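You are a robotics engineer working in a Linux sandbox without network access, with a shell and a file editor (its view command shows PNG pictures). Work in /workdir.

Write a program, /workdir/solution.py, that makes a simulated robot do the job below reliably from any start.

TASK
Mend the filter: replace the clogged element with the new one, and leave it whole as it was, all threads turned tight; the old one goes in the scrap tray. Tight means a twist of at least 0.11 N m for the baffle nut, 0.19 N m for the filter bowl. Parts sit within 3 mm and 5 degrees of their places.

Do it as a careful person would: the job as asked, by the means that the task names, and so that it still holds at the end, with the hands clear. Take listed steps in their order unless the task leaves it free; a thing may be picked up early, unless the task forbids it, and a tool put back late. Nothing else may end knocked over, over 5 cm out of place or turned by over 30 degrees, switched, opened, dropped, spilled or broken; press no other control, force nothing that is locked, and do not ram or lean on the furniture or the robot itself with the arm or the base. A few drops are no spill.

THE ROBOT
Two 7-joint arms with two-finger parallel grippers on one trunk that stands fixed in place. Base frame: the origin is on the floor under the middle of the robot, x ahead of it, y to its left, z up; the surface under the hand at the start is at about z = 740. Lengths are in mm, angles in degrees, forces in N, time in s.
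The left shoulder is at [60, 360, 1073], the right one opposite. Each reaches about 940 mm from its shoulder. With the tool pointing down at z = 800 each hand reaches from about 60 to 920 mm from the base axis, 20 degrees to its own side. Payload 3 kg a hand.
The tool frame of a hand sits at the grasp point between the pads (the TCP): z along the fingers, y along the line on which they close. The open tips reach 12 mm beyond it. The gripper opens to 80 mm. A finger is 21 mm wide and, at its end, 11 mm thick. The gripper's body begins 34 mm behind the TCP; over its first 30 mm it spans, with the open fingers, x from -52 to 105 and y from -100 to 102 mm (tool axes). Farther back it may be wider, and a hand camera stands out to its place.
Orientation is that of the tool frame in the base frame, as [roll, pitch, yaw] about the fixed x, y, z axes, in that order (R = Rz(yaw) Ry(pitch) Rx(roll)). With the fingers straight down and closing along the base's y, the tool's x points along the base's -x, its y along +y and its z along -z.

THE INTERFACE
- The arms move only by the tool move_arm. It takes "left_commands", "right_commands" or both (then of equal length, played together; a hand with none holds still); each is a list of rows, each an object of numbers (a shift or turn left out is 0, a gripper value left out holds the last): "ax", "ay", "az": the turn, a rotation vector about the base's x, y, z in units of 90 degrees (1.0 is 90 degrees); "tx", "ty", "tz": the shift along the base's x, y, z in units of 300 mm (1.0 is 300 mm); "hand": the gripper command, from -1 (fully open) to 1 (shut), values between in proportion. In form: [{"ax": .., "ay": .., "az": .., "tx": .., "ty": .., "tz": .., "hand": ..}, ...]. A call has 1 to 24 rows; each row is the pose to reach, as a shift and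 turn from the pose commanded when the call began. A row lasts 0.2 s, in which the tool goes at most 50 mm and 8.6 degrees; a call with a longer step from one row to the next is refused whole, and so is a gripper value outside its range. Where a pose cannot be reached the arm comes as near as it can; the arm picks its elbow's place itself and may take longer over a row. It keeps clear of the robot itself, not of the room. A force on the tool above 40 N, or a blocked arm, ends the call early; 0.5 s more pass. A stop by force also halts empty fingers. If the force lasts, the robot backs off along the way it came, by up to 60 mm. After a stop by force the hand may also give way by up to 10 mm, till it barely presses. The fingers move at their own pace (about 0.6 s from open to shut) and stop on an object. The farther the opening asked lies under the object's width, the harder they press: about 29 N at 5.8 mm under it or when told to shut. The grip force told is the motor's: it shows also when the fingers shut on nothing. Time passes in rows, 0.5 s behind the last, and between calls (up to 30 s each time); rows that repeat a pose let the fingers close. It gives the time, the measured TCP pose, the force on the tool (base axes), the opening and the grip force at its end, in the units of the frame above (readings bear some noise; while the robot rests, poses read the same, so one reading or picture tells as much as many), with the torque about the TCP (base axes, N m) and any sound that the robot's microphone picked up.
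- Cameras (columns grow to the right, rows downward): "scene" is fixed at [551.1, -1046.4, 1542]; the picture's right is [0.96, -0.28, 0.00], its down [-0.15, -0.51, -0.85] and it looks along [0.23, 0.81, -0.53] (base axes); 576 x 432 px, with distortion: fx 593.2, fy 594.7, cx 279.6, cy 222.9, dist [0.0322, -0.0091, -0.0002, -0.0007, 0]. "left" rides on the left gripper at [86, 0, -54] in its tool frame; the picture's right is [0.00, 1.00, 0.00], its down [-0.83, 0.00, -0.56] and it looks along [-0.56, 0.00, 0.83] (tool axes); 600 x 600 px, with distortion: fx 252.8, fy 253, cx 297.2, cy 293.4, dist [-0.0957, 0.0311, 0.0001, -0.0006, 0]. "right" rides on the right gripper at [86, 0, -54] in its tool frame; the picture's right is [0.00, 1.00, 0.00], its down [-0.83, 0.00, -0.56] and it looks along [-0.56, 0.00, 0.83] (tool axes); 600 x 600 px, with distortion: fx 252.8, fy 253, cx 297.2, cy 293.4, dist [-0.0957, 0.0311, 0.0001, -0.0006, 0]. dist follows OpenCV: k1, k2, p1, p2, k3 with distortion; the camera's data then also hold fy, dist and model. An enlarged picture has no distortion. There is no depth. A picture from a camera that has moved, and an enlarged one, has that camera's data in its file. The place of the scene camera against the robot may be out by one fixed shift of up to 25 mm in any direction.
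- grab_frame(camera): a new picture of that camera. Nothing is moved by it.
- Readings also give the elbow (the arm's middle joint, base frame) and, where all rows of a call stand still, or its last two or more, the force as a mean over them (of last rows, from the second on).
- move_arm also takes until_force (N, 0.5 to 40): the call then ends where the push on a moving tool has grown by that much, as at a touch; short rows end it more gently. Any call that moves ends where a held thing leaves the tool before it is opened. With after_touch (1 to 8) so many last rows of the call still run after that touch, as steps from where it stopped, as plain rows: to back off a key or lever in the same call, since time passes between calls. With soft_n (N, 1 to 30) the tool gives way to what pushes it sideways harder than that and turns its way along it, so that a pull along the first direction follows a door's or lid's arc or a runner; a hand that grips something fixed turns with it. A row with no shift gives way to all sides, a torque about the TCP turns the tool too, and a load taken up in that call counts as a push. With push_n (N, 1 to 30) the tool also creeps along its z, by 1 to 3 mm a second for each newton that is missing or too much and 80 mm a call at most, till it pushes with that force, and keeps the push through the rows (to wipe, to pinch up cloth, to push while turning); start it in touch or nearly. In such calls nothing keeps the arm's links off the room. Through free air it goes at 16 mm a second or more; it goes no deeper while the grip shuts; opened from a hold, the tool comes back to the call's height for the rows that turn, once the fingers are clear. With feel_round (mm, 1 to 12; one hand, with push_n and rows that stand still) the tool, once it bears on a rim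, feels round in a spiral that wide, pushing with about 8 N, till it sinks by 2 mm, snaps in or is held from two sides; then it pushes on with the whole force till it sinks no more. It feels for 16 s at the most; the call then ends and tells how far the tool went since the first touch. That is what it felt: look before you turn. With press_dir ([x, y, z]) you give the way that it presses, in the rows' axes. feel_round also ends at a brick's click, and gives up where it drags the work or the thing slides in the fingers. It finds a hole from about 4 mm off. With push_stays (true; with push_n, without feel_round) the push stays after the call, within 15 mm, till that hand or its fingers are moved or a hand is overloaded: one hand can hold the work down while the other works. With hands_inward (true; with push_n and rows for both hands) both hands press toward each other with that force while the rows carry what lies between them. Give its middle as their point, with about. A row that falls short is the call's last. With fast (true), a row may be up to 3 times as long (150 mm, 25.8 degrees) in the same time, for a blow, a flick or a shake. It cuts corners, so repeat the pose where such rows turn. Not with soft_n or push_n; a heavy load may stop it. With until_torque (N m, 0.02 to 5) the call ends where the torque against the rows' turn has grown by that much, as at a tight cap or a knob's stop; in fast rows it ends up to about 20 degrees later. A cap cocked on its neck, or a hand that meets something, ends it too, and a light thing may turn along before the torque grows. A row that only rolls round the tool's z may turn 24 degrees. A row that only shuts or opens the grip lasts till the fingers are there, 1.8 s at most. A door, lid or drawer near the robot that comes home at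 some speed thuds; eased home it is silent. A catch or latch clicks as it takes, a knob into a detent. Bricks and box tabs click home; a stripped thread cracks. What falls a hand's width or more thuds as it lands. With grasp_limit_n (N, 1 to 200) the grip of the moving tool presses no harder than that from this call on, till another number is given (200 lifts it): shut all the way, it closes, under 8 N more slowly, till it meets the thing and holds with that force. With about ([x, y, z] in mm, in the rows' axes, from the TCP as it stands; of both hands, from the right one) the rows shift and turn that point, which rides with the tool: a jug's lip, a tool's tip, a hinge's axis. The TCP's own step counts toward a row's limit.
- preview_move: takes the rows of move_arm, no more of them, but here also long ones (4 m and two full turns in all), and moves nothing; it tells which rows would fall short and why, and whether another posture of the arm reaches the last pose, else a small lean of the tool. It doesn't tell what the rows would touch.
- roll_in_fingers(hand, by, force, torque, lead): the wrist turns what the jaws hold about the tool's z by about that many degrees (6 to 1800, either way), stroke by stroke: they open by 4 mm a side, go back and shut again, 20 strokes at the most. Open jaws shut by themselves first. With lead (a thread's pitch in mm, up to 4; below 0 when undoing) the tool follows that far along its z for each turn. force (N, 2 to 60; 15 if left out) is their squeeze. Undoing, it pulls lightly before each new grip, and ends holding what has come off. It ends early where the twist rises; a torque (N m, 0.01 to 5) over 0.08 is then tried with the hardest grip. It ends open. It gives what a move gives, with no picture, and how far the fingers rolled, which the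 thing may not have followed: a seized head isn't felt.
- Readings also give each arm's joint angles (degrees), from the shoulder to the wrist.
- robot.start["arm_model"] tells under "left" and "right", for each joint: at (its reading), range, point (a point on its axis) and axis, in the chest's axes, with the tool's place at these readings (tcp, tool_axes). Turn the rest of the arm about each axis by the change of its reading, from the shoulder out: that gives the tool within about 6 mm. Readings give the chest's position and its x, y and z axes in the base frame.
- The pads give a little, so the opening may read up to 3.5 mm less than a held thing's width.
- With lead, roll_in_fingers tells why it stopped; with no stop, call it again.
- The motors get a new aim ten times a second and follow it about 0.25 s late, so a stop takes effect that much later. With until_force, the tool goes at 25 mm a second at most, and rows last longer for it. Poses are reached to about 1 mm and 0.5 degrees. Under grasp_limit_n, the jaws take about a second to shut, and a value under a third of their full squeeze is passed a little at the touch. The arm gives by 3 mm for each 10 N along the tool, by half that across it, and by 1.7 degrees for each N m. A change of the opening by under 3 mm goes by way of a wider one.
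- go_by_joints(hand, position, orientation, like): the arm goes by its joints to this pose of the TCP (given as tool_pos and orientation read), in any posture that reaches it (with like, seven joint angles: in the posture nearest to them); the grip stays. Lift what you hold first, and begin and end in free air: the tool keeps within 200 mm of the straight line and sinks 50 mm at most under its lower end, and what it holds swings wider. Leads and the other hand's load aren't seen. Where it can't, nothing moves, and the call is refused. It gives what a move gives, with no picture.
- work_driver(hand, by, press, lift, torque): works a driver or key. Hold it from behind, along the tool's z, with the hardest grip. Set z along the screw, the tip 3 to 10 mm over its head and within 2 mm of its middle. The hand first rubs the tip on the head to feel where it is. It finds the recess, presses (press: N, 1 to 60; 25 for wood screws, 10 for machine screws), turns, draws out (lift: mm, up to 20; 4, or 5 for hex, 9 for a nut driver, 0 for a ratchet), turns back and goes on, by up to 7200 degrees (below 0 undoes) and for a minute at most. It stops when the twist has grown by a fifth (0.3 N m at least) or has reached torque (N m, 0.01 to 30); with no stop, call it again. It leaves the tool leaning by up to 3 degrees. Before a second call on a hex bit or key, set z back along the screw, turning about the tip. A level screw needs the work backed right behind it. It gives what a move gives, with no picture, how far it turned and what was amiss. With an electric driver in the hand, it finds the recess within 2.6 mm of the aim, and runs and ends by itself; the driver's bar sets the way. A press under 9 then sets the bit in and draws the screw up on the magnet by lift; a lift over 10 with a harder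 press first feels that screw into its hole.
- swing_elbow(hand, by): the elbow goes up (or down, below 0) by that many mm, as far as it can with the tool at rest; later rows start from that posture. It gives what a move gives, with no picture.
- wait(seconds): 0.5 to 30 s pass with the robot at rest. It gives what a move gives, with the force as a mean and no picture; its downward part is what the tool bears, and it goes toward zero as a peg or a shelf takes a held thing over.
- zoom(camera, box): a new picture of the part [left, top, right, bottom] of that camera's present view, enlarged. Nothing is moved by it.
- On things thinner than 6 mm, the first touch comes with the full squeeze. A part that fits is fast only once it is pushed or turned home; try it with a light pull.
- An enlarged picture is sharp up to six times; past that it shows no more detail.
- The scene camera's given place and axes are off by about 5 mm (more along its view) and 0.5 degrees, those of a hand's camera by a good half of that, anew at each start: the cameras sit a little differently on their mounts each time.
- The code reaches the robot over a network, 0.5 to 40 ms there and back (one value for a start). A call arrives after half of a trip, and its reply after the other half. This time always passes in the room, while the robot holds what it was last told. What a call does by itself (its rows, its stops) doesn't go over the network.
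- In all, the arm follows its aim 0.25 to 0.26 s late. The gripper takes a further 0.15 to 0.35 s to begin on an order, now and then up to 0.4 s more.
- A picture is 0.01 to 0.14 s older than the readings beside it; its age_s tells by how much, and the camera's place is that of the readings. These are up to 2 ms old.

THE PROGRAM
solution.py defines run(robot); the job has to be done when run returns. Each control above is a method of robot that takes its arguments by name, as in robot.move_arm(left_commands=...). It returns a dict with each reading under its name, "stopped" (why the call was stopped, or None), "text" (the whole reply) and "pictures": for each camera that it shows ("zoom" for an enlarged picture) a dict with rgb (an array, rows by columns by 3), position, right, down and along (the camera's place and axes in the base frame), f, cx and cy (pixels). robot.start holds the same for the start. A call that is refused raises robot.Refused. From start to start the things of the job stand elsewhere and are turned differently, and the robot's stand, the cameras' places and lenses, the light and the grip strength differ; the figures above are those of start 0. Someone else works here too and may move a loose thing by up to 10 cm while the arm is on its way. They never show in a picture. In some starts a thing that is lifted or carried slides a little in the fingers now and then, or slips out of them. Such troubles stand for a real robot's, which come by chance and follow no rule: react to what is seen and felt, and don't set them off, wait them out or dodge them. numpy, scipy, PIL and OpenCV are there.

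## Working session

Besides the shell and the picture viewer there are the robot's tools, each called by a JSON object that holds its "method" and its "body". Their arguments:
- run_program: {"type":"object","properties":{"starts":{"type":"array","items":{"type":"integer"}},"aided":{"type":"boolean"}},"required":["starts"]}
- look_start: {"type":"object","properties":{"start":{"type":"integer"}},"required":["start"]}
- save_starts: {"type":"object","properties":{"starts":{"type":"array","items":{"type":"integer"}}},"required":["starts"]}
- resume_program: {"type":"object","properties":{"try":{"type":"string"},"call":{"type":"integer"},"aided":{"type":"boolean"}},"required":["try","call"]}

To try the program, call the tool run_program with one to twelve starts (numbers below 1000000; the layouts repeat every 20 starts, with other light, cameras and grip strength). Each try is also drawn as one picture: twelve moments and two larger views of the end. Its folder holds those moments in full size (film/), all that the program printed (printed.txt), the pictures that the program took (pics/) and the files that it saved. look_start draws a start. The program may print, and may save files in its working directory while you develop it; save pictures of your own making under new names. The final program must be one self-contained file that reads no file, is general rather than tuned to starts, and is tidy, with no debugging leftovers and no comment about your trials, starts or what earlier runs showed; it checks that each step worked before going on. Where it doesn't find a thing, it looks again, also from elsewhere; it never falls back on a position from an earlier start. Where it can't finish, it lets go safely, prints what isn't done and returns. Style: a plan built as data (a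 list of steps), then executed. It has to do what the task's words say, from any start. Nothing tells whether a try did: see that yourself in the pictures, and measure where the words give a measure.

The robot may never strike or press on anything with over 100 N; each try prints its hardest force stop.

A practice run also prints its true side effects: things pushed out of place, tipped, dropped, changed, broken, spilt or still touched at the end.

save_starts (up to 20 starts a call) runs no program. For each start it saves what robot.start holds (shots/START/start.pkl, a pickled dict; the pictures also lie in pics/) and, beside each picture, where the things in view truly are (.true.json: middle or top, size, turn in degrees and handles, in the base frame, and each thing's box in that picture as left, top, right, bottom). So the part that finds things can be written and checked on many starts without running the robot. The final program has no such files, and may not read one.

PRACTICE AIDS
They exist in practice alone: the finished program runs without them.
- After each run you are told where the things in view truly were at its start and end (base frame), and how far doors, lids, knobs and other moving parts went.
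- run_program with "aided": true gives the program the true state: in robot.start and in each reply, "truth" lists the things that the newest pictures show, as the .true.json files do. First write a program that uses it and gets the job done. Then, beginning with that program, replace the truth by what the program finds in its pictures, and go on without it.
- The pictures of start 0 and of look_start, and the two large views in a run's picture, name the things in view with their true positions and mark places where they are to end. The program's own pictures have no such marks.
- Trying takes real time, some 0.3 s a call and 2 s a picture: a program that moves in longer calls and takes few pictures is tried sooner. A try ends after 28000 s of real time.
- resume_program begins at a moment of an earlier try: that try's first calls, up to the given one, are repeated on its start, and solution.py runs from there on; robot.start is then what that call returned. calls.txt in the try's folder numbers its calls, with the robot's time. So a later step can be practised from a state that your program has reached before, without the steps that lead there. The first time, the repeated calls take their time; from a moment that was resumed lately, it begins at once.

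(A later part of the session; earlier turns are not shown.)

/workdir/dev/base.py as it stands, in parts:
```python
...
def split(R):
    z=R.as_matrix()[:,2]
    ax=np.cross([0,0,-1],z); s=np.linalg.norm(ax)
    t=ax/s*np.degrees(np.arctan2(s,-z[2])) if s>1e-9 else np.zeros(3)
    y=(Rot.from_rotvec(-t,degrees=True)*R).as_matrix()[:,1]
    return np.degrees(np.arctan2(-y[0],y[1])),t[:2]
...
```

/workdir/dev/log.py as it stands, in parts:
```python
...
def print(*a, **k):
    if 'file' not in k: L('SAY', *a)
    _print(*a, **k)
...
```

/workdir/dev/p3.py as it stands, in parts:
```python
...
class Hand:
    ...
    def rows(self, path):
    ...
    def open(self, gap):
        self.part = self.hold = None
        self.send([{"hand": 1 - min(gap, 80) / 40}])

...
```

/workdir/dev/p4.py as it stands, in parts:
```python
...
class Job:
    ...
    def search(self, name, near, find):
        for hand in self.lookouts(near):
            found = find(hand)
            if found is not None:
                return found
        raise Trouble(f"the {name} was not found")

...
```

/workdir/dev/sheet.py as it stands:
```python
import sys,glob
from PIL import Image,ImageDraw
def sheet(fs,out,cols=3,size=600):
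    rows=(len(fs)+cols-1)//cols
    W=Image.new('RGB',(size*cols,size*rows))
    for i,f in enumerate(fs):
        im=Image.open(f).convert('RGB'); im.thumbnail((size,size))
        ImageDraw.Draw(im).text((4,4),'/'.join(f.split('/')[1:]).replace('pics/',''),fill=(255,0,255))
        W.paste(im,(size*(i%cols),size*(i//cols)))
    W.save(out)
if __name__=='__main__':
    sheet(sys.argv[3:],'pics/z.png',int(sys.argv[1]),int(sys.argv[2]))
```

{"method": "run_program", "body": {"starts": [1,2,3,4,7,13,17,18], "aided": true}}

```text
start 1: the program ran to its end; ended at 276 s after 143 calls; force stops 0; side effects: none; picture: runs/012_start1/film.png
truly, at the start (base frame, mm): new element middle [847.0, -281.0, 756.0], turned -88.0 degrees; baffle nut middle [765.0, -250.0, 856.0], turned -90.0 degrees; filter bowl middle [765.0, -250.0, 852.0], turned -90.0 degrees; clogged element middle [765.0, -250.0, 832.0], turned -90.0 degrees; scrap tray top [805.0, -30.0, 744.0], turned -90.0 degrees
truly, at the end (base frame, mm): new element middle [847.0, -281.0, 756.0], turned -88.0 degrees; baffle nut middle [670.0, -109.0, 748.0], turned 56.0 degrees; filter bowl middle [761.0, -419.0, 790.0], turned 121.0 degrees; clogged element middle [810.0, -31.0, 760.0], turned -141.0 degrees; scrap tray top [805.0, -30.0, 744.0], turned -90.0 degrees
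put the new element on the stem: the new element lies where no hand can take it
put the new element on the stem: the new element lies where no hand can take it
put the new element on the stem: the new element lies where no hand can take it
put the new element on the stem: the new element lies where no hand can take it
put the new element on the stem: the new element lies where no hand can take it
put the new element on the stem: the new element lies where no hand can take it
Not done: put the new element on the stem; put the baffle nut on; screw the baffle nut tight; put the filter bowl on; screw the filter bowl tight; draw the hands clear.

start 2: the program ran to its end; ended at 14949 s after 15844 calls; force stops 0; side effects: none; picture: runs/012_start2/film.png
truly, at the start (base frame, mm): new element middle [818.0, -172.0, 756.0], turned -26.0 degrees; baffle nut middle [765.0, 0.0, 856.0], turned -90.0 degrees; filter bowl middle [765.0, 0.0, 852.0], turned -90.0 degrees; clogged element middle [765.0, 0.0, 832.0], turned -90.0 degrees; scrap tray top [805.0, 220.0, 744.0], turned -90.0 degrees
truly, at the end (base frame, mm): new element middle [765.0, 1.0, 832.0], turned 12.0 degrees; baffle nut middle [765.0, 0.0, 856.0], turned 31.0 degrees; filter bowl middle [684.0, -164.0, 790.0], turned 124.0 degrees; clogged element middle [817.0, 220.0, 760.0], turned -20.0 degrees; scrap tray top [805.0, 220.0, 744.0], turned -90.0 degrees; scrap tray middle [805.0, 220.0, 757.0], turned -90.0 degrees
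screw the baffle nut tight: the baffle nut turns on and on
screw the baffle nut tight: the baffle nut turns on and on
screw the baffle nut tight: the baffle nut turns on and on
screw the baffle nut tight: the baffle nut turns on and on
screw the baffle nut tight: the baffle nut turns on and on
screw the baffle nut tight: the baffle nut turns on and on
Not done: screw the baffle nut tight; put the filter bowl on; screw the filter bowl tight; draw the hands clear.

start 3: the program ran to its end; ended at 12128 s after 12611 calls; force stops 0; side effects: none; picture: runs/012_start3/film.png
truly, at the start (base frame, mm): new element middle [767.0, -306.0, 756.0], turned -76.0 degrees; baffle nut middle [765.0, -150.0, 856.0], turned -90.0 degrees; filter bowl middle [765.0, -150.0, 852.0], turned -90.0 degrees; clogged element middle [765.0, -150.0, 832.0], turned -90.0 degrees; scrap tray top [805.0, 70.0, 744.0], turned -90.0 degrees
truly, at the end (base frame, mm): new element middle [765.0, -150.0, 832.0], turned -87.0 degrees; baffle nut middle [765.0, -150.0, 856.0], turned 19.0 degrees; filter bowl middle [765.0, -150.0, 852.0], turned 30.0 degrees; clogged element middle [808.0, 78.0, 756.0], turned -90.0 degrees; scrap tray top [805.0, 70.0, 744.0], turned -90.0 degrees
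put the clogged element in the scrap tray: the clogged element cannot be put down as it is held
put the clogged element in the scrap tray: the clogged element slipped out of the fingers
screw the baffle nut tight: the baffle nut turns on and on
screw the baffle nut tight: the baffle nut turns on and on
screw the baffle nut tight: the baffle nut turns on and on
screw the baffle nut tight: the baffle nut turns on and on
screw the baffle nut tight: the baffle nut turns on and on
put the filter bowl on: the filter bowl slipped out of the fingers
The filter is mended.

start 4: the program ran to its end; ended at 9900 s after 10291 calls; force stops 0; side effects: none; picture: runs/012_start4/film.png
truly, at the start (base frame, mm): new element middle [795.0, -237.0, 756.0], turned -141.0 degrees; baffle nut middle [765.0, 50.0, 856.0], turned -90.0 degrees; filter bowl middle [765.0, 50.0, 852.0], turned -90.0 degrees; clogged element middle [765.0, 50.0, 832.0], turned -90.0 degrees; scrap tray top [805.0, 270.0, 744.0], turned -90.0 degrees; scrap tray middle [805.0, 270.0, 757.0], turned -90.0 degrees
truly, at the end (base frame, mm): new element middle [765.0, 50.0, 832.0], turned -170.0 degrees; baffle nut middle [765.0, 50.0, 856.0], turned 4.0 degrees; filter bowl middle [765.0, 50.0, 852.0], turned 135.0 degrees; clogged element middle [805.0, 270.0, 760.0], turned -19.0 degrees; scrap tray top [805.0, 270.0, 744.0], turned -90.0 degrees; scrap tray middle [805.0, 270.0, 757.0], turned -90.0 degrees
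screw the filter bowl tight: the filter bowl turns on and on
screw the filter bowl tight: the filter bowl turns on and on
screw the filter bowl tight: the filter bowl turns on and on
screw the filter bowl tight: the filter bowl turns on and on
screw the filter bowl tight: the filter bowl turns on and on
screw the filter bowl tight: the filter bowl turns on and on
Not done: screw the filter bowl tight; draw the hands clear.

start 7: the program ran to its end; ended at 48 s after 46 calls; force stops 0; side effects: none; picture: runs/012_start7/film.png
truly, at the start (base frame, mm): new element middle [663.0, 48.0, 756.0], turned 0.0 degrees; baffle nut middle [765.0, 0.0, 856.0], turned -90.0 degrees; filter bowl middle [765.0, 0.0, 852.0], turned -90.0 degrees; clogged element middle [765.0, 0.0, 832.0], turned -90.0 degrees; scrap tray top [805.0, 220.0, 744.0], turned -90.0 degrees
truly, at the end (base frame, mm): new element middle [663.0, 48.0, 756.0], turned 0.0 degrees; baffle nut middle [765.0, 0.0, 856.0], turned -90.0 degrees; filter bowl middle [765.0, 0.0, 852.0], turned -90.0 degrees; clogged element middle [765.0, 0.0, 832.0], turned -90.0 degrees; scrap tray top [805.0, 220.0, 744.0], turned -90.0 degrees; scrap tray middle [805.0, 220.0, 757.0], turned -90.0 degrees
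unscrew the filter bowl: the filter bowl is not seen on the filter
unscrew the filter bowl: the filter bowl is not seen on the filter
unscrew the filter bowl: the filter bowl is not seen on the filter
unscrew the filter bowl: the filter bowl is not seen on the filter
unscrew the filter bowl: the filter bowl is not seen on the filter
unscrew the filter bowl: the filter bowl is not seen on the filter
Not done: unscrew the filter bowl; set the filter bowl aside; unscrew the baffle nut; set the baffle nut aside; put the clogged element in the scrap tray; put the new element on the stem; put the baffle nut on; screw the baffle nut tight; put the filter bowl on; screw the filter bowl tight; draw the hands clear.

start 13: the program ran to its end; ended at 253 s after 149 calls; force stops 0; side effects: none; picture: runs/012_start13/film.png
truly, at the start (base frame, mm): new element middle [708.0, -184.0, 756.0], turned 170.0 degrees; baffle nut middle [765.0, -150.0, 856.0], turned -90.0 degrees; filter bowl middle [765.0, -150.0, 852.0], turned -90.0 degrees; clogged element middle [765.0, -150.0, 832.0], turned -90.0 degrees; scrap tray top [805.0, 70.0, 744.0], turned -90.0 degrees; scrap tray middle [805.0, 70.0, 757.0], turned -90.0 degrees
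truly, at the end (base frame, mm): new element middle [708.0, -184.0, 756.0], turned 170.0 degrees; baffle nut middle [671.0, -15.0, 748.0], turned 55.0 degrees; filter bowl middle [761.0, -330.0, 790.0], turned 125.0 degrees; clogged element middle [807.0, 69.0, 760.0], turned -150.0 degrees; scrap tray top [805.0, 70.0, 744.0], turned -90.0 degrees
put the clogged element in the scrap tray: the clogged element is not in the tray
put the clogged element in the scrap tray: the clogged element lies where no hand can take it
put the clogged element in the scrap tray: the clogged element lies where no hand can take it
put the clogged element in the scrap tray: the clogged element lies where no hand can take it
put the clogged element in the scrap tray: the clogged element lies where no hand can take it
put the clogged element in the scrap tray: the clogged element lies where no hand can take it
Not done: put the clogged element in the scrap tray; put the new element on the stem; put the baffle nut on; screw the baffle nut tight; put the filter bowl on; screw the filter bowl tight; draw the hands clear.

start 17: the program ran to its end; ended at 13663 s after 14486 calls; force stops 1, the hardest at 40 N; side effects: af bowl is still touched; picture: runs/012_start17/film.png
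truly, at the start (base frame, mm): new element middle [758.0, -33.0, 756.0], turned 99.0 degrees; baffle nut middle [765.0, 50.0, 856.0], turned -90.0 degrees; filter bowl middle [765.0, 50.0, 852.0], turned -90.0 degrees; clogged element middle [765.0, 50.0, 832.0], turned -90.0 degrees; scrap tray top [805.0, 270.0, 744.0], turned -90.0 degrees; scrap tray middle [805.0, 270.0, 757.0], turned -90.0 degrees
truly, at the end (base frame, mm): new element middle [765.0, 50.0, 832.0], turned 44.0 degrees; baffle nut middle [765.0, 50.0, 856.0], turned 8.0 degrees; filter bowl middle [765.0, 50.0, 852.0], turned 135.0 degrees; clogged element middle [805.0, 271.0, 760.0], turned -20.0 degrees; scrap tray top [805.0, 270.0, 744.0], turned -90.0 degrees; scrap tray middle [805.0, 270.0, 757.0], turned -90.0 degrees; leaflet middle [1061.0, 88.0, 873.0], turned -106.0 degrees
screw the baffle nut tight: the baffle nut turns on and on
screw the filter bowl tight: the filter bowl turns on and on
screw the filter bowl tight: the filter bowl turns on and on
screw the filter bowl tight: the filter bowl turns on and on
screw the filter bowl tight: the filter bowl turns on and on
screw the filter bowl tight: the filter bowl turns on and on
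screw the filter bowl tight: the filter bowl turns on and on
Not done: screw the filter bowl tight; draw the hands clear.

start 18: the program ran to its end; ended at 18133 s after 19273 calls; force stops 1, the hardest at 40 N; side effects: none; picture: runs/012_start18/film.png
truly, at the start (base frame, mm): new element middle [709.0, 2.0, 756.0], turned 62.0 degrees; baffle nut middle [765.0, -100.0, 856.0], turned -90.0 degrees; filter bowl middle [765.0, -100.0, 852.0], turned -90.0 degrees; clogged element middle [765.0, -100.0, 832.0], turned -90.0 degrees; scrap tray top [805.0, 120.0, 744.0], turned -90.0 degrees; scrap tray middle [805.0, 120.0, 757.0], turned -90.0 degrees
truly, at the end (base frame, mm): new element middle [766.0, -100.0, 832.0], turned 61.0 degrees; baffle nut middle [765.0, -100.0, 856.0], turned 20.0 degrees; filter bowl middle [765.0, -100.0, 852.0], turned 45.0 degrees; clogged element middle [812.0, 119.0, 760.0], turned -45.0 degrees; scrap tray top [805.0, 120.0, 744.0], turned -90.0 degrees; scrap tray middle [805.0, 120.0, 757.0], turned -90.0 degrees; leaflet middle [1049.0, -145.0, 873.0], turned -75.0 degrees
screw the baffle nut tight: the baffle nut turns on and on
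screw the baffle nut tight: the baffle nut turns on and on
screw the baffle nut tight: the baffle nut turns on and on
screw the filter bowl tight: the filter bowl turns on and on
screw the filter bowl tight: the filter bowl turns on and on
screw the filter bowl tight: the filter bowl turns on and on
screw the filter bowl tight: the filter bowl turns on and on
screw the filter bowl tight: the filter bowl turns on and on
screw the filter bowl tight: the filter bowl turns on and on
Not done: screw the filter bowl tight; draw the hands clear.
```

```bash
cd /workdir; f=runs/012_start2/log.txt; n=$(grep -n "STEP screw the baffle" $f | cut -d: -f1); sed -n "$((n-16)),$((n+110))p" $f | cut -c1-150 | grep -v " H-\| H0\|twist 1 " | sed 's/ F \[[^]]*\]//' | head -90
```

```text
 301.2 examine baffle nut pic 170 0.63 at [ 758.1 -287.8  748. ] tip 0 err [-0.9  0.2  0. ] truetilt 0 cpu 2.1
 304.8   . 171 r 5   [758.0, -288.8, 802.4] [-179.8, 8.3, -129.7] T -0.04 gap 45.7 
 304.8 examine baffle nut pic 172 0.63 at [ 757.6 -288.1  748. ] tip 0 err [-1.4 -0.1  0. ] truetilt 0 cpu 3.3
 309.1   . 173 r 2   [757.4, -288.7, 787.3] [-179.9, 8.2, -129.8] T -0.01 gap 45.7 
 311.0   . 174 r 7  {'until_force': 6} [757.3, -288.7, 756.4] [-179.8, 8.2, -129.7] T -0.01 gap 45.7 
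 312.6   . 175 r 1 H1.00  [757.3, -288.7, 756.3] [-179.8, 8.2, -129.7] T 0.0 gap 25.8 
 315.5   . 176 r 9   [758.5, -288.9, 889.3] [179.8, 8.1, -129.8] T -0.03 gap 25.8 
 318.2   . 177 r 11   [763.5, -2.0, 891.3] [-180.0, 7.9, -109.9] T 0.01 gap 25.8 
 318.2 check_hold baffle nut pic 178 0.76 seen foot [-3.   0.  18.1] slant -6.3 at [765.3   2.9 881.8] tip 2 err [ 1.3  3.9 -1.2] truetilt 0 || used a
 319.8   . 179 r 1   [763.1, -5.6, 882.2] [-179.7, 6.5, -109.9] T 0.01 gap 25.8 
 320.7   . 180 r 2   [763.0, -5.1, 881.5] [179.8, 6.4, -109.9] T -0.01 gap 25.8 
 322.6   . 181 r 8  {'until_force': 5} [763.9, -4.8, 874.3] [179.8, 6.4, -109.9] T 0.05 gap 25.8 stopped in row 7 (right hand): the
 329.8   . 182 r 3  {'push_n': 8, 'feel_round': 3, 'press_dir': [0, 0, -1]} [764.5, -1.1, 870.2] [179.9, 6.4, -109.9] T 0.0 gap 25.
 332.0   . 184 r 3   [765.0, -0.7, 897.5] [179.9, 6.4, -109.9] T -0.03 gap 46.4 
 332.0 height_on_filter baffle nut pic 185 0.74 rise 6.65 (array([765.,   0., 862.]), 0) cpu 0.3
 332.0 STEP screw the baffle nut tight
 333.8   . 187 r 1   [765.2, -0.8, 888.8] [179.9, 6.5, -109.9] T 0.0 gap 46.4 
 338.0   . 188 r 18   [764.9, -0.7, 888.9] [180.0, 0.1, 27.2] T 0.02 gap 46.4 
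 338.9   . 189 r 2   [764.9, -0.5, 889.2] [-180.0, 0.1, 27.0] T -0.01 gap 46.4 
 338.9 height_on_filter baffle nut pic 190 0.83 rise 5.90 (array([765.,   0., 862.]), 0) cpu 0.4
 341.5   . 192 r 3   [764.4, -0.0, 870.5] [-180.0, 0.1, 27.0] T 0.03 gap 37.5 
 342.6   . 193 r 1 H1.00  [764.5, -0.0, 870.6] [-180.0, 0.0, 27.0] T -0.02 gap 25.9 
 345.9   . 194 r 14  {'until_torque': 0.22} [765.2, -0.2, 869.8] [-179.9, 0.0, 116.8] T 0.0 gap 25.9 
 351.4   . 197 r 13   [765.3, -0.2, 870.1] [180.0, -0.2, 26.9] T 0.04 gap 36.9 
 352.5   . 198 r 1 H1.00  [764.7, -0.2, 870.0] [-179.9, -0.1, 27.0] T -0.02 gap 26.1 
 355.8   . 199 r 14  {'until_torque': 0.22} [765.3, -0.3, 869.3] [-179.9, 0.2, 116.9] T 0.05 gap 26.1 
 361.4   . 202 r 13   [765.1, -0.4, 869.3] [179.9, 0.0, 27.3] T -0.03 gap 36.8 
 362.6   . 203 r 1 H1.00  [764.9, -0.0, 869.1] [-180.0, 0.1, 26.7] T -0.01 gap 26.0 
 365.9   . 204 r 14  {'until_torque': 0.22} [765.2, -0.1, 868.2] [179.9, 0.1, 116.7] T 0.03 gap 26.0 
 370.9   . 207 r 13   [765.5, -0.1, 868.1] [-179.9, -0.3, 27.6] T 0.02 gap 36.8 
 372.0   . 208 r 1 H1.00  [765.3, 0.2, 868.0] [-179.9, -0.3, 27.1] T 0.0 gap 25.7 
 375.3   . 209 r 14  {'until_torque': 0.22} [765.1, 0.1, 867.2] [-179.9, 0.0, 116.6] T 0.0 gap 25.7 
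 380.6   . 212 r 13   [764.3, 0.5, 867.6] [179.9, -0.2, 27.3] T 0.04 gap 36.8 
 381.8   . 213 r 1 H1.00  [764.9, -0.1, 866.6] [179.9, -0.2, 26.7] T 0.02 gap 26.2 
 385.1   . 214 r 14  {'until_torque': 0.22} [765.1, -0.2, 865.9] [-180.0, 0.1, 116.9] T -0.01 gap 25.8 
 390.3   . 217 r 13   [765.1, 0.4, 866.2] [179.9, -0.1, 27.4] T -0.03 gap 37.1 
 391.4   . 218 r 1 H1.00  [766.0, 0.3, 866.6] [179.9, -0.1, 26.9] T -0.01 gap 25.9 
 394.7   . 219 r 14  {'until_torque': 0.22} [764.7, 0.9, 865.7] [179.9, -0.2, 116.7] T -0.02 gap 25.9 
 399.9   . 222 r 13   [764.9, -0.8, 866.5] [179.9, 0.0, 27.1] T -0.01 gap 36.8 
 401.0   . 223 r 1 H1.00  [764.6, -0.4, 866.4] [179.9, 0.0, 26.9] T 0.01 gap 25.8 
 404.3   . 224 r 14  {'until_torque': 0.22} [765.2, -0.4, 865.5] [179.8, -0.1, 116.8] T -0.02 gap 25.8 
 409.6   . 227 r 13   [765.6, 0.6, 864.5] [179.9, 0.0, 27.1] T 0.0 gap 37.0 
 410.7   . 228 r 1 H1.00  [765.3, 0.0, 864.3] [-180.0, 0.0, 27.0] T -0.03 gap 26.0 
 413.3   . 229 r 10  {'until_torque': 0.22} [764.9, -0.2, 863.8] [180.0, 0.0, -163.1] T -0.01 gap 26.0 
 418.0   . 231 r 16  {'until_torque': 0.11} [765.0, 0.2, 863.8] [180.0, 0.0, 116.9] T 0.09 gap 26.0 
 423.6   . 234 r 13   [765.5, -0.0, 864.2] [179.9, -0.3, 27.2] T -0.06 gap 36.9 
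 424.8   . 235 r 1 H1.00  [765.5, 0.2, 864.1] [-179.8, 0.2, 27.1] T -0.1 gap 25.9 
 425.6   . 236 r 24  {'until_torque': 0.11} [765.4, 0.1, 864.1] [-179.9, 0.0, 25.8] T -0.02 gap 25.9 stopped in row 2 (right hand):
 427.4   . 238 r 24  {'until_torque': 0.11} [765.5, 0.1, 864.1] [-179.8, 0.0, 24.0] T -0.05 gap 25.9 stopped in row 2 (right hand)
 429.2   . 240 r 24  {'until_torque': 0.11} [765.5, 0.1, 864.1] [-179.8, -0.1, 23.2] T -0.02 gap 25.9 stopped in row 2 (right hand):
 431.1   . 242 r 24  {'until_torque': 0.11} [765.4, 0.1, 864.1] [-179.9, -0.1, 21.5] T -0.08 gap 25.9 stopped in row 2 (right hand
 437.2 twist 5 -0.020 cpu 0.0
 438.0   . 249 r 24  {'until_torque': 0.11} [765.4, 0.1, 864.1] [-179.9, -0.1, 19.9] T -0.06 gap 25.9 stopped in row 2 (right hand
 439.9   . 251 r 24  {'until_torque': 0.11} [765.4, 0.1, 864.1] [-179.9, -0.1, 18.5] T -0.09 gap 25.9 stopped in row 2 (right hand)
 441.7   . 253 r 24  {'until_torque': 0.11} [765.4, 0.1, 864.1] [-179.9, -0.1, 17.9] T -0.16 gap 25.9 stopped in row 2 (right hand)
 443.5   . 255 r 24  {'until_torque': 0.11} [765.4, 0.1, 864.1] [180.0, -0.1, 17.3] T -0.13 gap 25.9 stopped in row 2 (right hand):
 445.3   . 257 r 24  {'until_torque': 0.11} [765.5, 0.1, 864.1] [-179.9, -0.1, 16.8] T -0.04 gap 25.9 stopped in row 2 (right hand):
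 447.1   . 259 r 24  {'until_torque': 0.11} [765.5, 0.1, 864.1] [180.0, -0.1, 16.2] T -0.12 gap 25.9 stopped in row 2 (right hand)
 448.9   . 261 r 24  {'until_torque': 0.11} [765.4, 0.1, 864.1] [180.0, -0.1, 15.5] T -0.18 gap 25.9 stopped in row 2 (right hand):
 450.7   . 263 r 24  {'until_torque': 0.11} [765.4, 0.1, 864.1] [180.0, -0.1, 15.5] T -0.04 gap 25.8 stopped in row 2 (right hand):
 452.5   . 265 r 24  {'until_torque': 0.11} [765.3, 0.1, 864.1] [-180.0, -0.1, 14.8] T -0.05 gap 25.5 stopped in row 2 (right hand)
 454.4   . 267 r 24  {'until_torque': 0.11} [765.5, 0.1, 864.1] [-179.9, -0.1, 12.3] T -0.07 gap 25.5 stopped in row 2 (right hand)
 456.2   . 269 r 24  {'until_torque': 0.11} [765.5, 0.1, 864.1] [-179.9, -0.2, 12.0] T 0.0 gap 25.5 stopped in row 2 (right hand): t
 458.0   . 271 r 24  {'until_torque': 0.11} [765.4, -0.0, 864.1] [-179.9, -0.1, 11.4] T -0.09 gap 25.5 stopped in row 2 (right han
 459.8   . 273 r 24  {'until_torque': 0.11} [765.4, -0.0, 864.1] [-179.9, -0.2, 11.2] T 0.0 gap 25.5 stopped in row 2 (right hand)
 461.6   . 275 r 24  {'until_torque': 0.11} [765.3, -0.0, 864.0] [-180.0, -0.2, 10.5] T -0.14 gap 25.5 stopped in row 2 (right han
 463.5   . 277 r 24  {'until_torque': 0.11} [765.3, -0.0, 864.0] [-180.0, -0.3, 8.2] T -0.11 gap 25.5 stopped in row 2 (right hand
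 465.3   . 279 r 24  {'until_torque': 0.11} [765.3, -0.0, 864.0] [-180.0, -0.3, 8.0] T -0.11 gap 25.5 stopped in row 2 (right hand
 467.1   . 281 r 24  {'until_torque': 0.11} [765.3, -0.0, 864.0] [179.9, -0.3, 7.4] T -0.12 gap 25.5 stopped in row 2 (right hand)
 468.9   . 283 r 24  {'until_torque': 0.11} [765.3, -0.0, 864.0] [179.9, -0.2, 7.2] T -0.19 gap 25.5 stopped in row 2 (right hand):
 470.7   . 285 r 24  {'until_torque': 0.11} [765.3, -0.0, 864.0] [179.9, -0.2, 6.5] T -0.13 gap 25.5 stopped in row 2 (right hand)
 472.5   . 287 r 24  {'until_torque': 0.11} [765.2, -0.1, 864.0] [180.0, -0.3, 6.5] T -0.02 gap 25.5 stopped in row 2 (right hand)
 474.3   . 289 r 24  {'until_torque': 0.11} [765.2, -0.1, 864.0] [179.9, -0.3, 5.7] T 0.06 gap 25.5 stopped in row 2 (right hand): t
 476.1   . 291 r 24  {'until_torque': 0.11} [765.2, -0.1, 864.0] [179.9, -0.2, 5.4] T -0.1 gap 25.5 stopped in row 2 (right hand): t
 477.9   . 293 r 24  {'until_torque': 0.11} [765.2, -0.1, 864.0] [-180.0, -0.2, 4.9] T -0.04 gap 25.5 stopped in row 2 (right hand)
 479.7   . 295 r 24  {'until_torque': 0.11} [765.2, -0.1, 864.0] [180.0, -0.2, 4.3] T -0.07 gap 25.5 stopped in row 2 (right hand):
 481.5   . 297 r 24  {'until_torque': 0.11} [765.2, -0.1, 864.0] [179.9, -0.3, 4.1] T -0.16 gap 25.5 stopped in row 2 (right hand)
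 483.3   . 299 r 24  {'until_torque': 0.11} [765.2, -0.1, 864.0] [-180.0, -0.2, 3.5] T -0.09 gap 25.4 stopped in row 2 (right hand
```

```bash
cd /workdir; for s in 0 1 3; do cut -c1-900 runs/010_start$s/log.txt 2>/dev/null | grep tighten; done; f=runs/012_start2/log.txt; python3 - <<'E'
import re,numpy as np
for run in ('012_start2','012_start4'):
    L=open(f'/workdir/runs/{run}/log.txt').read().split('\n')
    key='STEP screw the baffle' if run[-1]=='2' else 'STEP screw the filter bowl'
    i=[k for k,l in enumerate(L) if key in l][0]; rows=[]
    for l in L[i:i+900]:
        m=re.search(r"until_torque': 0.1\d*\} \[(.*?)\] \[(.*?)\] F \[(.*?)\] T (\S+)",l)
        if m: rows.append([float(m[2].split(',')[2]),*map(float,m[3].split(',')),float(m[4])])
    r=np.array(rows); print(run)
    for k in range(0,min(len(r),200),20): print('  ',r[k,0],r[k:k+20,1:].mean(0).round(2),r[k:k+20,4].std().round(3))
    print([l.split()[3] for l in L[i:i+900] if 'twist 1' in l][:70])
E
```

```text
nut tighten: 91.0:0.02 87.9:-0.03 84.9:0.02 81.7:0.00 79.0:-0.01 76.0:-0.01 72.9:0.03 72.0:0.02 71.2:0.03 70.1:0.05 69.2:0.08 68.1:0.08 67.0:0.09 66.1:0.09 65.1:0.12 64.1:0.14 63.2:0.14 62.2:0.10 61.2:0.13 60.2:0.09 58.9:0.09 58.1:0.08 57.3:0.17 56.2:0.20 55.4:0.12 54.0:0.14 53.3:0.17 51.3:0.20 49.2:0.21 47.3:0.27 45.2:0.17 43.2:0.23 41.4:0.12 39.1:0.15 37.3:0.08 35.3:0.23 33.4:0.32 31.5:0.25 29.3:0.36 27.6:0.38 25.4:0.48 23.3:0.45 21.8:0.48 19.6:0.44 17.8:0.50 15.6:0.42 13.6:0.32 11.6:0.44 9.5:0.36 7.4:0.40 5.4:0.35 3.1:0.18 
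bowl tighten: 139.1:0.03 134.1:0.04 129.2:0.07 124.2:0.02 119.1:0.01 114.1:0.03 109.1:0.02 104.2:0.04 99.1:0.04 94.0:0.01 89.3:-0.02 84.2:0.10 79.5:0.14 74.4:0.16 69.7:0.35 68.7:0.33 67.6:0.36 66.6:0.27 65.6:0.33 64.7:0.35 63.7:0.35 62.7:0.41 62.6:0.83 61.3:0.66 60.2:0.65 59.3:0.63 58.1:0.62 57.1:0.57 56.0:0.53 54.8:0.51 52.8:0.45 50.9:0.39 48.8:0.36 46.6:0.27 44.4:0.24 42.4:0.17 40.5:0.43 39.1:0.57 37.2:0.73 35.3:0.64 33.0:0.58 31.0:0.55 29.0:0.52 26.8:0.46 24.6:0.44 22.5:0.32 20.5:0.32 18.4:0.23 16.3:0.12 14.6:0.37 13.1:0.67 11.3:0.74 9.2:0.67 7.2:0.61 4.8:0.56 
012_start2
   116.9 [ 0.63  0.33  0.32 -0.07] 0.062
   8.0 [ 0.18  0.48  0.19 -0.09] 0.059
   -1.2 [-0.06  0.36  0.54 -0.16] 0.081
   -9.0 [ 0.08 -0.08  0.64 -0.2 ] 0.059
   -15.7 [ 0.35  0.39  0.1  -0.2 ] 0.061
   -41.5 [ 0.31  0.64  0.45 -0.18] 0.072
   23.7 [-0.36 -0.29  0.63 -0.2 ] 0.054
   -2.3 [ 0.36  0.45  0.49 -0.18] 0.086
   -13.7 [-0.1   0.26  0.43 -0.16] 0.07
   -34.1 [ 0.6   0.68  0.14 -0.21] 0.056
['-0.030', '0.000', '-0.050', '0.010', '-0.030', '0.000', '-0.020', '-0.020', '0.010', '0.040', '0.030', '-0.070', '0.050', '-0.030', '0.000', '-0.030', '-0.060', '-0.070', '-0.020', '-0.050', '-0.140', '0.040', '-0.050', '-0.030', '-0.030', '-0.050', '0.040', '-0.050', '-0.060', '-0.120', '-0.130', '-0.140', '-0.020', '-0.040', '-0.100', '0.020', '-0.060', '-0.010', '-0.080', '-0.040', '-0.020', '0.010', '-0.010', '-0.080', '-0.140', '-0.170', '-0.130', '-0.180', '-0.120', '-0.110', '-0.050', '-0.010', '-0.100', '-0.100', '-0.120', '-0.050', '-0.030', '0.030', '-0.150', '-0.020', '0.000', '-0.070', '-0.030', '-0.140', '-0.060', '0.020', '-0.100', '-0.110', '0.050', '-0.130']
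012_start4
   -6.3 [ 0.24  0.27  0.01 -0.19] 0.082
   -139.8 [ 0.22  0.37 -0.12 -0.2 ] 0.07
   -163.8 [ 0.49  0.26  0.02 -0.18] 0.064
   178.9 [ 0.26  0.36 -0.09 -0.18] 0.056
   158.0 [ 0.14  0.1   0.06 -0.21] 0.057
   134.9 [-0.2   0.16  0.12 -0.17] 0.061
   119.5 [ 0.08  0.51 -0.07 -0.16] 0.063
   -129.1 [ 0.34  0.42  0.16 -0.2 ] 0.04
   -150.2 [ 0.47  0.3  -0.09 -0.2 ] 0.047
   -174.0 [-0.05  0.05  0.01 -0.16] 0.083
['-0.010', '-0.050', '-0.050', '-0.010', '0.050', '-0.120', '-0.180', '-0.180', '-0.160', '-0.190', '-0.090', '-0.300', '-0.220', '-0.210', '0.010', '-0.290', '-0.200', '-0.210', '-0.220', '-0.210', '-0.230', '-0.270', '-0.220', '-0.300', '-0.180', '-0.200', '-0.360', '-0.310', '-0.180', '-0.040', '-0.250', '-0.100', '-0.150', '-0.190', '-0.230', '-0.210', '-0.230', '-0.240', '-0.210', '-0.310', '-0.280', '-0.340', '-0.210', '-0.200', '-0.220', '-0.230', '-0.230', '-0.220', '-0.250', '-0.200', '-0.160', '-0.350', '-0.100', '-0.250', '-0.100', '-0.060', '-0.100', '-0.120', '-0.130', '-0.120', '-0.090', '-0.200', '-0.250', '-0.220', '-0.220', '-0.240', '-0.220', '-0.210', '-0.100', '-0.230']
```

```bash
cd /workdir && sm(){ grep -v "^ *[0-9.]*   \. \|twist" runs/$1/log.txt | sed 's/ cpu.*//;s/truetilt/tt/g;s/clogged element/old/;s/new element/new/;s/filter bowl/bowl/;s/baffle nut/nut/' | cut -c1-${2:-200}; }; echo "== 1"; sm 012_start1 | head -8; echo "== 7"; sm 012_start7 | sed -n 2,9p; echo "== 13"; sm 012_start13 | grep -A12 "STEP put the old" | head -12;  echo "== 3"; sm 012_start3 | grep -A22 "STEP put the old"; for s in 17 18; do grep -h "40 N\|above" runs/012_start$s/log.txt | cut -c1-330 | head -2; done
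```

```text
== 1
   0.0 STEP look over the bench
   4.7 examine new pic 9 0.23 at [1047.6  350.4  751.5] tip 90 err [200.6 631.4  -4.5] tt 0
   4.7 examine new pic 10 0.22 at [930.3 357.1 751.5] tip 90 err [ 83.3 638.1  -4.5] tt 0
   4.7 examine new pic 11 0.21 at [1099.6  357.2  751.5] tip 90 err [252.6 638.2  -4.5] tt 0
   4.7 examine new pic 13 0.63 at [ 849.6 -284.4  756. ] tip 0 err [ 2.6 -3.4  0. ] tt 0
   4.7 examine new pic 14 0.25 at [634.6 399.8 751.5] tip 90 err [-212.4  680.8   -4.5] tt 0
   4.7 examine new pic 15 0.00 at [682.2 403.6 751.5] tip 90 err [-164.8  684.6   -4.5] tt 0
   4.7 STEP measure where the filter stands
== 7
   3.0 examine new pic 9 0.69 at [661.4  49.  756. ] tip 0 err [-1.6  1.   0. ] tt 0
   3.0 examine new pic 10 0.00 at [785.   49.1 759.5] tip 90 err [122.    1.1   3.5] tt 0
   3.0 examine new pic 11 0.25 at [857.5 633.7 751.5] tip 90 err [194.5 585.7  -4.5] tt 0
   3.0 STEP measure where the filter stands
  21.3 measure_stand right [-0.5  0.4  0.8  0.  -0.  -0. ] [764.2  -0.2]
  21.3 STEP unscrew the bowl
  31.9 height_on_filter bowl pic 24 0.00 rise 0.95 (array([765.,   0., 852.]), 0)
  31.9 SAY unscrew the bowl: the filter bowl is not seen on the filter
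== 13
 197.9 STEP put the old in the scrap tray
 208.7 choose_grip right [ 764.6 -153.6  839.5   60.   -32. ] slant -32 -> tray [805.9  69.5]
 229.2 check_goal tray [806.2  70.1]
 229.2 check_hold old pic 130 0.91 seen foot [ 8.9  0.  20.6] slant -28.5 at [807.5  68.9 893.3] tip 3 err [ 0.5 -0.1  1.3] tt 0 || used at [806.9  68.9 892. ] tip 0 err [-0.1 -0.1  0. ] tt 0 yaw 0
 238.9 examine old pic 137 0.00 at [817.5  73.2 755.5] tip 90 err [10.5  4.2 -4.5] tt 0
 238.9 examine old pic 139 0.53 at [855.4  69.2 751.5] tip 90 err [48.4  0.2 -8.5] tt 0
 238.9 SAY put the old in the scrap tray: the clogged element is not in the tray
 242.1 SAY put the old in the scrap tray: the clogged element lies where no hand can take it
 244.2 SAY put the old in the scrap tray: the clogged element lies where no hand can take it
 244.2 SAY put the old in the scrap tray: the clogged element lies where no hand can take it
 244.2 SAY put the old in the scrap tray: the clogged element lies where no hand can take it
 244.2 SAY put the old in the scrap tray: the clogged element lies where no hand can take it
== 3
 210.5 STEP put the old in the scrap tray
 220.2 choose_grip right [ 759.3 -147.2  839.7   60.   -24. ] slant -24 -> tray [803.9  71. ]
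 237.9 check_goal tray [806.3  69.8]
 237.9 check_hold old pic 131 0.86 seen foot [ 9.1 -0.  22.5] slant -27.9 at [804.1  72.5 889.9] tip 4 err [0.1 0.5 0.9] tt 0 || used at [803.6  72.4 890.5] tip 1 err [-0.4  0.4  1.5] tt 0 yaw 20
 237.9 SAY put the old in the scrap tray: the clogged element cannot be put down as it is held
 241.4 check_goal stopover [670. -15.]
 241.4 check_hold old pic 135 0.83 seen foot [ 9.8 -0.  21.9] slant -28.2 at [669.7 -14.6 865.3] tip 5 err [-0.3 -0.6  0.3] tt 0 || used at [669.7 -14.6 865.3] tip 5 err [-0.3 -0.6  0.3] tt 0 yaw 90
 244.8 SAY put the old in the scrap tray: the clogged element slipped out of the fingers
 250.8 examine old pic 146 0.70 at [ 685.1 -147.1  751.5] tip 90 err [ 0.1 -1.1 -0.5] tt 90
 250.8 choose_grip left [ 679.6 -146.8  757.4   -3.7  -16. ] slant 74 -> tray [807.1  69.1]
 271.5 measure_stand left [-0.5  1.9  1.1  0.1 -0.3 -0.1] [ 765.5 -151.1]
 274.9 examine old pic 156 0.65 at [ 685.8 -147.2  751.5] tip 90 err [ 0.8 -1.2 -0.5] tt 90
 277.2 examine old pic 158 0.68 at [ 687.7 -147.7  751.5] tip 90 err [ 2.7 -1.7 -0.5] tt 90
 290.2 check_goal tray [806.3  69.8]
 290.2 check_hold old pic 168 0.78 seen foot [-19.9  -0.   11.2] slant 75.1 at [812.1  69.6 868.2] tip 91 err [4.1 0.6 0.2] tt 90 || used at [811.4  69.6 867.9] tip 90 err [ 3.4  0.6 -0.1] tt 90 yaw -
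 300.3 examine old pic 175 0.63 at [809.5  77.4 755.5] tip 90 err [ 1.5 -0.6 -0.5] tt 90
 300.3 STEP put the new on the stem
 300.3 choose_grip right [ 768.2 -302.2  764.    80.     0. ] slant -0 -> filter [ 765.3 -150.5]
 311.8 examine new pic 180 0.63 at [ 767.1 -306.2  756. ] tip 0 err [ 0.1 -0.2  0. ] tt 0
 314.6 examine new pic 182 0.53 at [ 767.3 -306.6  756. ] tip 0 err [ 0.3 -0.6  0. ] tt 0
 327.0 check_hold new pic 191 0.61 seen foot [-1.4 -0.  24.5] slant 0.2 at [ 766.4 -148.   889.6] tip 0 err [ 0.4  1.  -0.4] tt 1 || used at [ 765.8 -149.1  890.2] tip 0 err [-0.2 -0.1  0.2] tt 1 yaw 
 337.9 height_on_filter new pic 198 0.77 rise -1.15 (array([ 765., -150.,  832.]), 0)
 337.9 STEP put the nut on
13663.0   . 14486 l 14   [756.3, 56.2, 876.5] [-179.5, 0.3, -178.1] F [0.9, -1.8, 0.1] T 0.03 gap 54.9 stops so far: 1, the hardest at 40 N | stopped in row 2 (left hand): the force on the tool passed its limit at 40 N (the readings are from after the stop); the commanded pose is now the measured one
18132.9   . 19273 r 18   [747.7, -117.2, 906.5] [-179.1, -0.5, -55.9] F [4.2, 3.5, -0.9] T 0.01 gap 53.8 stops so far: 1, the hardest at 40 N | stopped in row 3 (right hand): the force on the tool passed its limit at 40 N (the readings are from after the stop); the commanded pose is now the measured one
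```

```bash
cd /workdir && for s in 1 2 3 4 13 17 18; do grep -h "check_hold" runs/012_start$s/log.txt | sed -E 's/ cpu.*//;s/ at \[[^]]*\]//g;s/truetilt/tt/g;s/clogged element/old/;s/new element/new/;s/filter bowl/bowl/;s/baffle nut/nut/;s/check_hold//;s/  */ /g' | sed "s/^/$s/"; done | cut -c1-170
```

```text
1 84.6 bowl pic 51 0.53 seen foot [-0.3 0. 67.5] slant -0.3 tip 0 err [-0.1 -0.4 2.1] tt 0 || used tip 0 err [-0.5 -0.8 0.6] tt 0 yaw 40
1 194.7 nut pic 108 0.71 seen foot [-3.9 0. 18.2] slant 2.4 tip 2 err [ 1.8 4. -1.5] tt 0 || used tip 2 err [ 1.8 4. -1.5] tt 0 yaw 70
1 224.4 old pic 131 0.59 seen foot [ 3.7 0. 22.2] slant -19.8 tip 12 err [1.5 0.3 0.5] tt 0 || used tip 12 err [1.5 0.3 0.5] tt 0 yaw 0
2 80.7 bowl pic 47 0.51 seen foot [-1.6 0. 69.4] slant -4.1 tip 4 err [ 1.4 3.9 -1.5] tt 0 || used tip 4 err [ 1.4 3.9 -1.5] tt 0 yaw 60
2 195.7 nut pic 106 0.70 seen foot [-3.7 0. 17.3] slant 2.3 tip 2 err [ 2.1 3.6 -2.4] tt 0 || used tip 2 err [ 2.1 3.6 -2.4] tt 0 yaw 60
2 247.2 old pic 137 0.63 seen foot [ 8.4 0. 18.4] slant -27.2 tip 19 err [-2.5 -0.2 3.9] tt 0 || used tip 19 err [-2.5 -0.2 3.9] tt 0 yaw 0
2 280.2 new pic 159 0.64 seen foot [ 1. 0. 26.7] slant -11.6 tip 3 err [ 1. 3.6 -1.8] tt 0 || used tip 3 err [ 1. 3.6 -1.8] tt 0 yaw 70
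2 318.2 nut pic 178 0.76 seen foot [-3. 0. 18.1] slant -6.3 tip 2 err [ 1.3 3.9 -1.2] tt 0 || used tip 2 err [ 1.3 3.9 -1.2] tt 0 yaw 70
3 91.5 bowl pic 50 0.55 seen foot [-0.5 -0. 69.9] slant -4.1 tip 4 err [ 2.8 2.1 -1.4] tt 0 || used tip 4 err [ 2.8 2.1 -1.4] tt 0 yaw 40
3 200.6 nut pic 107 0.68 seen foot [-1.2 -0. 18.9] slant 2.1 tip 2 err [ 1.2 0.9 -0.3] tt 0 || used tip 2 err [ 1.2 0.9 -0.3] tt 0 yaw 40
3 237.9 old pic 131 0.86 seen foot [ 9.1 -0. 22.5] slant -27.9 tip 4 err [0.1 0.5 0.9] tt 0 || used tip 1 err [-0.4 0.4 1.5] tt 0 yaw 20
3 241.4 old pic 135 0.83 seen foot [ 9.8 -0. 21.9] slant -28.2 tip 5 err [-0.3 -0.6 0.3] tt 0 || used tip 5 err [-0.3 -0.6 0.3] tt 0 yaw 90
3 290.2 old pic 168 0.78 seen foot [-19.9 -0. 11.2] slant 75.1 tip 91 err [4.1 0.6 0.2] tt 90 || used tip 90 err [ 3.4 0.6 -0.1] tt 90 yaw -0
3 327.0 new pic 191 0.61 seen foot [-1.4 -0. 24.5] slant 0.2 tip 0 err [ 0.4 1. -0.4] tt 1 || used tip 0 err [-0.2 -0.1 0.2] tt 1 yaw 60
3 357.2 nut pic 209 0.75 seen foot [-4. -0. 17.7] slant 2.0 tip 2 err [ 1.7 1.8 -1.8] tt 0 || used tip 2 err [ 1.7 1.8 -1.8] tt 0 yaw 60
312008.9 bowl pic 12529 0.53 seen foot [ 1.6 -0. 67.8] slant -0.9 tip 1 err [-0.3 -0.6 2.2] tt 0 || used tip 0 err [0.1 0.1 1. ] tt 0 yaw 60
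4 77.7 bowl pic 44 0.58 seen foot [ 0. 0. 69.1] slant -0.1 tip 0 err [ 0. 0.3 -0.6] tt 0 || used tip 0 err [ 0. 0.4 -0.5] tt 0 yaw -80
4 185.9 nut pic 102 0.69 seen foot [-3.6 0. 18.1] slant 4.4 tip 4 err [ 3. -1.6 -1.3] tt 0 || used tip 4 err [ 3. -1.6 -1.3] tt 0 yaw -30
4 221.3 old pic 126 0.69 seen foot [-1.9 -0. 24.5] slant 0.9 tip 1 err [ 2.8 0. -0.8] tt 0 || used tip 0 err [ 1.1 0. -0.3] tt 0 yaw -0
4 270.1 new pic 155 0.63 seen foot [ 2.4 -0. 23.8] slant -6.4 tip 2 err [ 1.7 1.3 -0.2] tt 0 || used tip 0 err [ 1.7 1.3 -0.2] tt 0 yaw 30
4 309.0 nut pic 179 0.69 seen foot [-3.1 0. 17. ] slant 2.5 tip 2 err [ 0.5 -2.6 -1.3] tt 0 || used tip 2 err [ 0.5 -2.6 -1.3] tt 0 yaw -70
41558.0 bowl pic 1449 0.49 seen foot [ 1.8 0. 68.1] slant -1.8 tip 2 err [-0.5 0.8 1.5] tt 0 || used tip 0 err [-0.4 0.6 0.6] tt 0 yaw -70
13 79.1 bowl pic 46 0.61 seen foot [ 0. 0. 68.7] slant -0.2 tip 0 err [ 0.7 -0. -0.3] tt 0 || used tip 0 err [ 0.6 -0.2 -0.6] tt 0 yaw 50
13 187.7 nut pic 103 0.60 seen foot [-2.1 0. 17.3] slant 3.1 tip 3 err [ 0.8 1.5 -0.5] tt 0 || used tip 0 err [ 0.3 -0.1 0.3] tt 0 yaw 70
13 229.2 old pic 130 0.91 seen foot [ 8.9 0. 20.6] slant -28.5 tip 3 err [ 0.5 -0.1 1.3] tt 0 || used tip 0 err [-0.1 -0.1 0. ] tt 0 yaw 0
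17 79.3 bowl pic 47 0.51 seen foot [ 0.3 0. 68.2] slant 0.6 tip 0 err [-0.5 1.1 -0.1] tt 0 || used tip 0 err [-0.1 0.3 -0.9] tt 0 yaw -60
17 191.6 nut pic 104 0.70 seen foot [-3.9 0. 18. ] slant 3.7 tip 3 err [ 0.3 -2.3 -1.4] tt 0 || used tip 3 err [ 0.3 -2.3 -1.4] tt 0 yaw -80
17 225.2 old pic 127 0.73 seen foot [-0. 0. 24.3] slant 1.9 tip 2 err [ 0.8 0.1 -0.3] tt 1 || used tip 0 err [1.3 0.1 0. ] tt 1 yaw -0
17 273.1 new pic 156 0.64 seen foot [-0.4 0. 23.6] slant -6.3 tip 2 err [1.3 0.7 0.5] tt 0 || used tip 2 err [1.3 0.7 0.5] tt 0 yaw 30
17 311.6 nut pic 177 0.70 seen foot [-2.8 0. 17.3] slant 1.7 tip 2 err [ 0.7 -0.9 -1. ] tt 0 || used tip 2 err [ 0.7 -0.9 -1. ] tt 0 yaw -70
174475.4 bowl pic 4588 0.54 seen foot [ 1.5 0. 68.7] slant -0.4 tip 0 err [0.2 0.2 0.4] tt 0 || used tip 0 err [ 0.5 -0.9 0.1] tt 0 yaw -70
18 91.7 bowl pic 53 0.52 seen foot [ 1.4 -0. 69. ] slant -5.2 tip 5 err [ 1.9 2.6 -0.4] tt 1 || used tip 5 err [ 1.9 2.6 -0.4] tt 1 yaw 50
18 200.2 nut pic 112 0.71 seen foot [-3.7 -0. 18.3] slant 2.4 tip 3 err [ 1.2 3.1 -1.1] tt 0 || used tip 3 err [ 1.2 3.1 -1.1] tt 0 yaw 60
18 250.6 old pic 144 0.62 seen foot [10.3 -0. 21.7] slant -26.7 tip 11 err [-1.7 0. 2.5] tt 0 || used tip 11 err [-1.7 0. 2.5] tt 0 yaw 0
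18 285.4 new pic 167 0.58 seen foot [-2.8 -0. 23.6] slant 7.1 tip 1 err [ 0.3 0.8 -0.9] tt 0 || used tip 0 err [ 0.2 0.7 -1.1] tt 0 yaw 70
18 326.9 nut pic 189 0.71 seen foot [-3.9 -0. 17.8] slant 1.8 tip 2 err [ 1.3 3.7 -1.8] tt 0 || used tip 2 err [ 1.3 3.7 -1.8] tt 0 yaw 70
188896.4 bowl pic 9334 0.52 seen foot [ 2.4 -0. 66. ] slant -0.1 tip 0 err [-0.7 -1.3 2. ] tt 0 || used tip 0 err [-0.7 -1.3 2. ] tt 0 yaw 70
188927.4 bowl pic 9344 0.52 seen foot [ 3.3 -0. 66.2] slant -0.6 tip 1 err [-0.4 -1.6 2.1] tt 1 || used tip 0 err [-0.3 -1.3 2.3] tt 1 yaw 70
188959.2 bowl pic 9354 0.55 seen foot [ 0.6 -0. 69.1] slant 1.1 tip 1 err [ 0.1 -0.2 -1.1] tt 0 || used tip 1 err [ 0.1 -0.2 -1.1] tt 0 yaw 70
```

```bash
cd /workdir && ls runs/012_start7/pics | head -30 | tr '\n' ' '; du -sh runs; python3 dev/sheet.py 4 380 runs/012_start7/pics/024_zoom.png runs/012_start13/pics/137_zoom.png runs/012_start13/pics/138_zoom.png runs/012_start13/pics/139_zoom.png runs/012_start2/pics/137_zoom.png runs/012_start2/pics/178_zoom.png runs/012_start2/pics/159_zoom.png runs/012_start1/pics/013_zoom.png
```

```text
000_left.json 000_left.png 000_right.json 000_right.png 000_scene.json 000_scene.png 003_zoom.json 003_zoom.png 004_zoom.json 004_zoom.png 005_zoom.json 005_zoom.png 007_zoom.json 007_zoom.png 008_zoom.json 008_zoom.png 009_zoom.json 009_zoom.png 010_zoom.json 010_zoom.png 011_zoom.json 011_zoom.png 012_zoom.json 012_zoom.png 016_zoom.json 016_zoom.png 019_zoom.json 019_zoom.png 021_zoom.json 021_zoom.png 451M	runsTraceback (most recent call last):
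  File "/workdir/dev/sheet.py", line 12, in <module>
    sheet(sys.argv[3:],'pics/z.png',int(sys.argv[1]),int(sys.argv[2]))
    ~~~~~^^^^^^^^^^^^^^^^^^^^^^^^^^^^^^^^^^^^^^^^^^^^^^^^^^^^^^^^^^^^^
  File "/workdir/dev/sheet.py", line 7, in sheet
    im=Image.open(f).convert('RGB'); im.thumbnail((size,size))
       ~~~~~~~~~~^^^
    fp = builtins.open(filename, "rb")
FileNotFoundError: [Errno 2] No such file or directory: 'runs/012_start7/pics/024_zoom.png'
```

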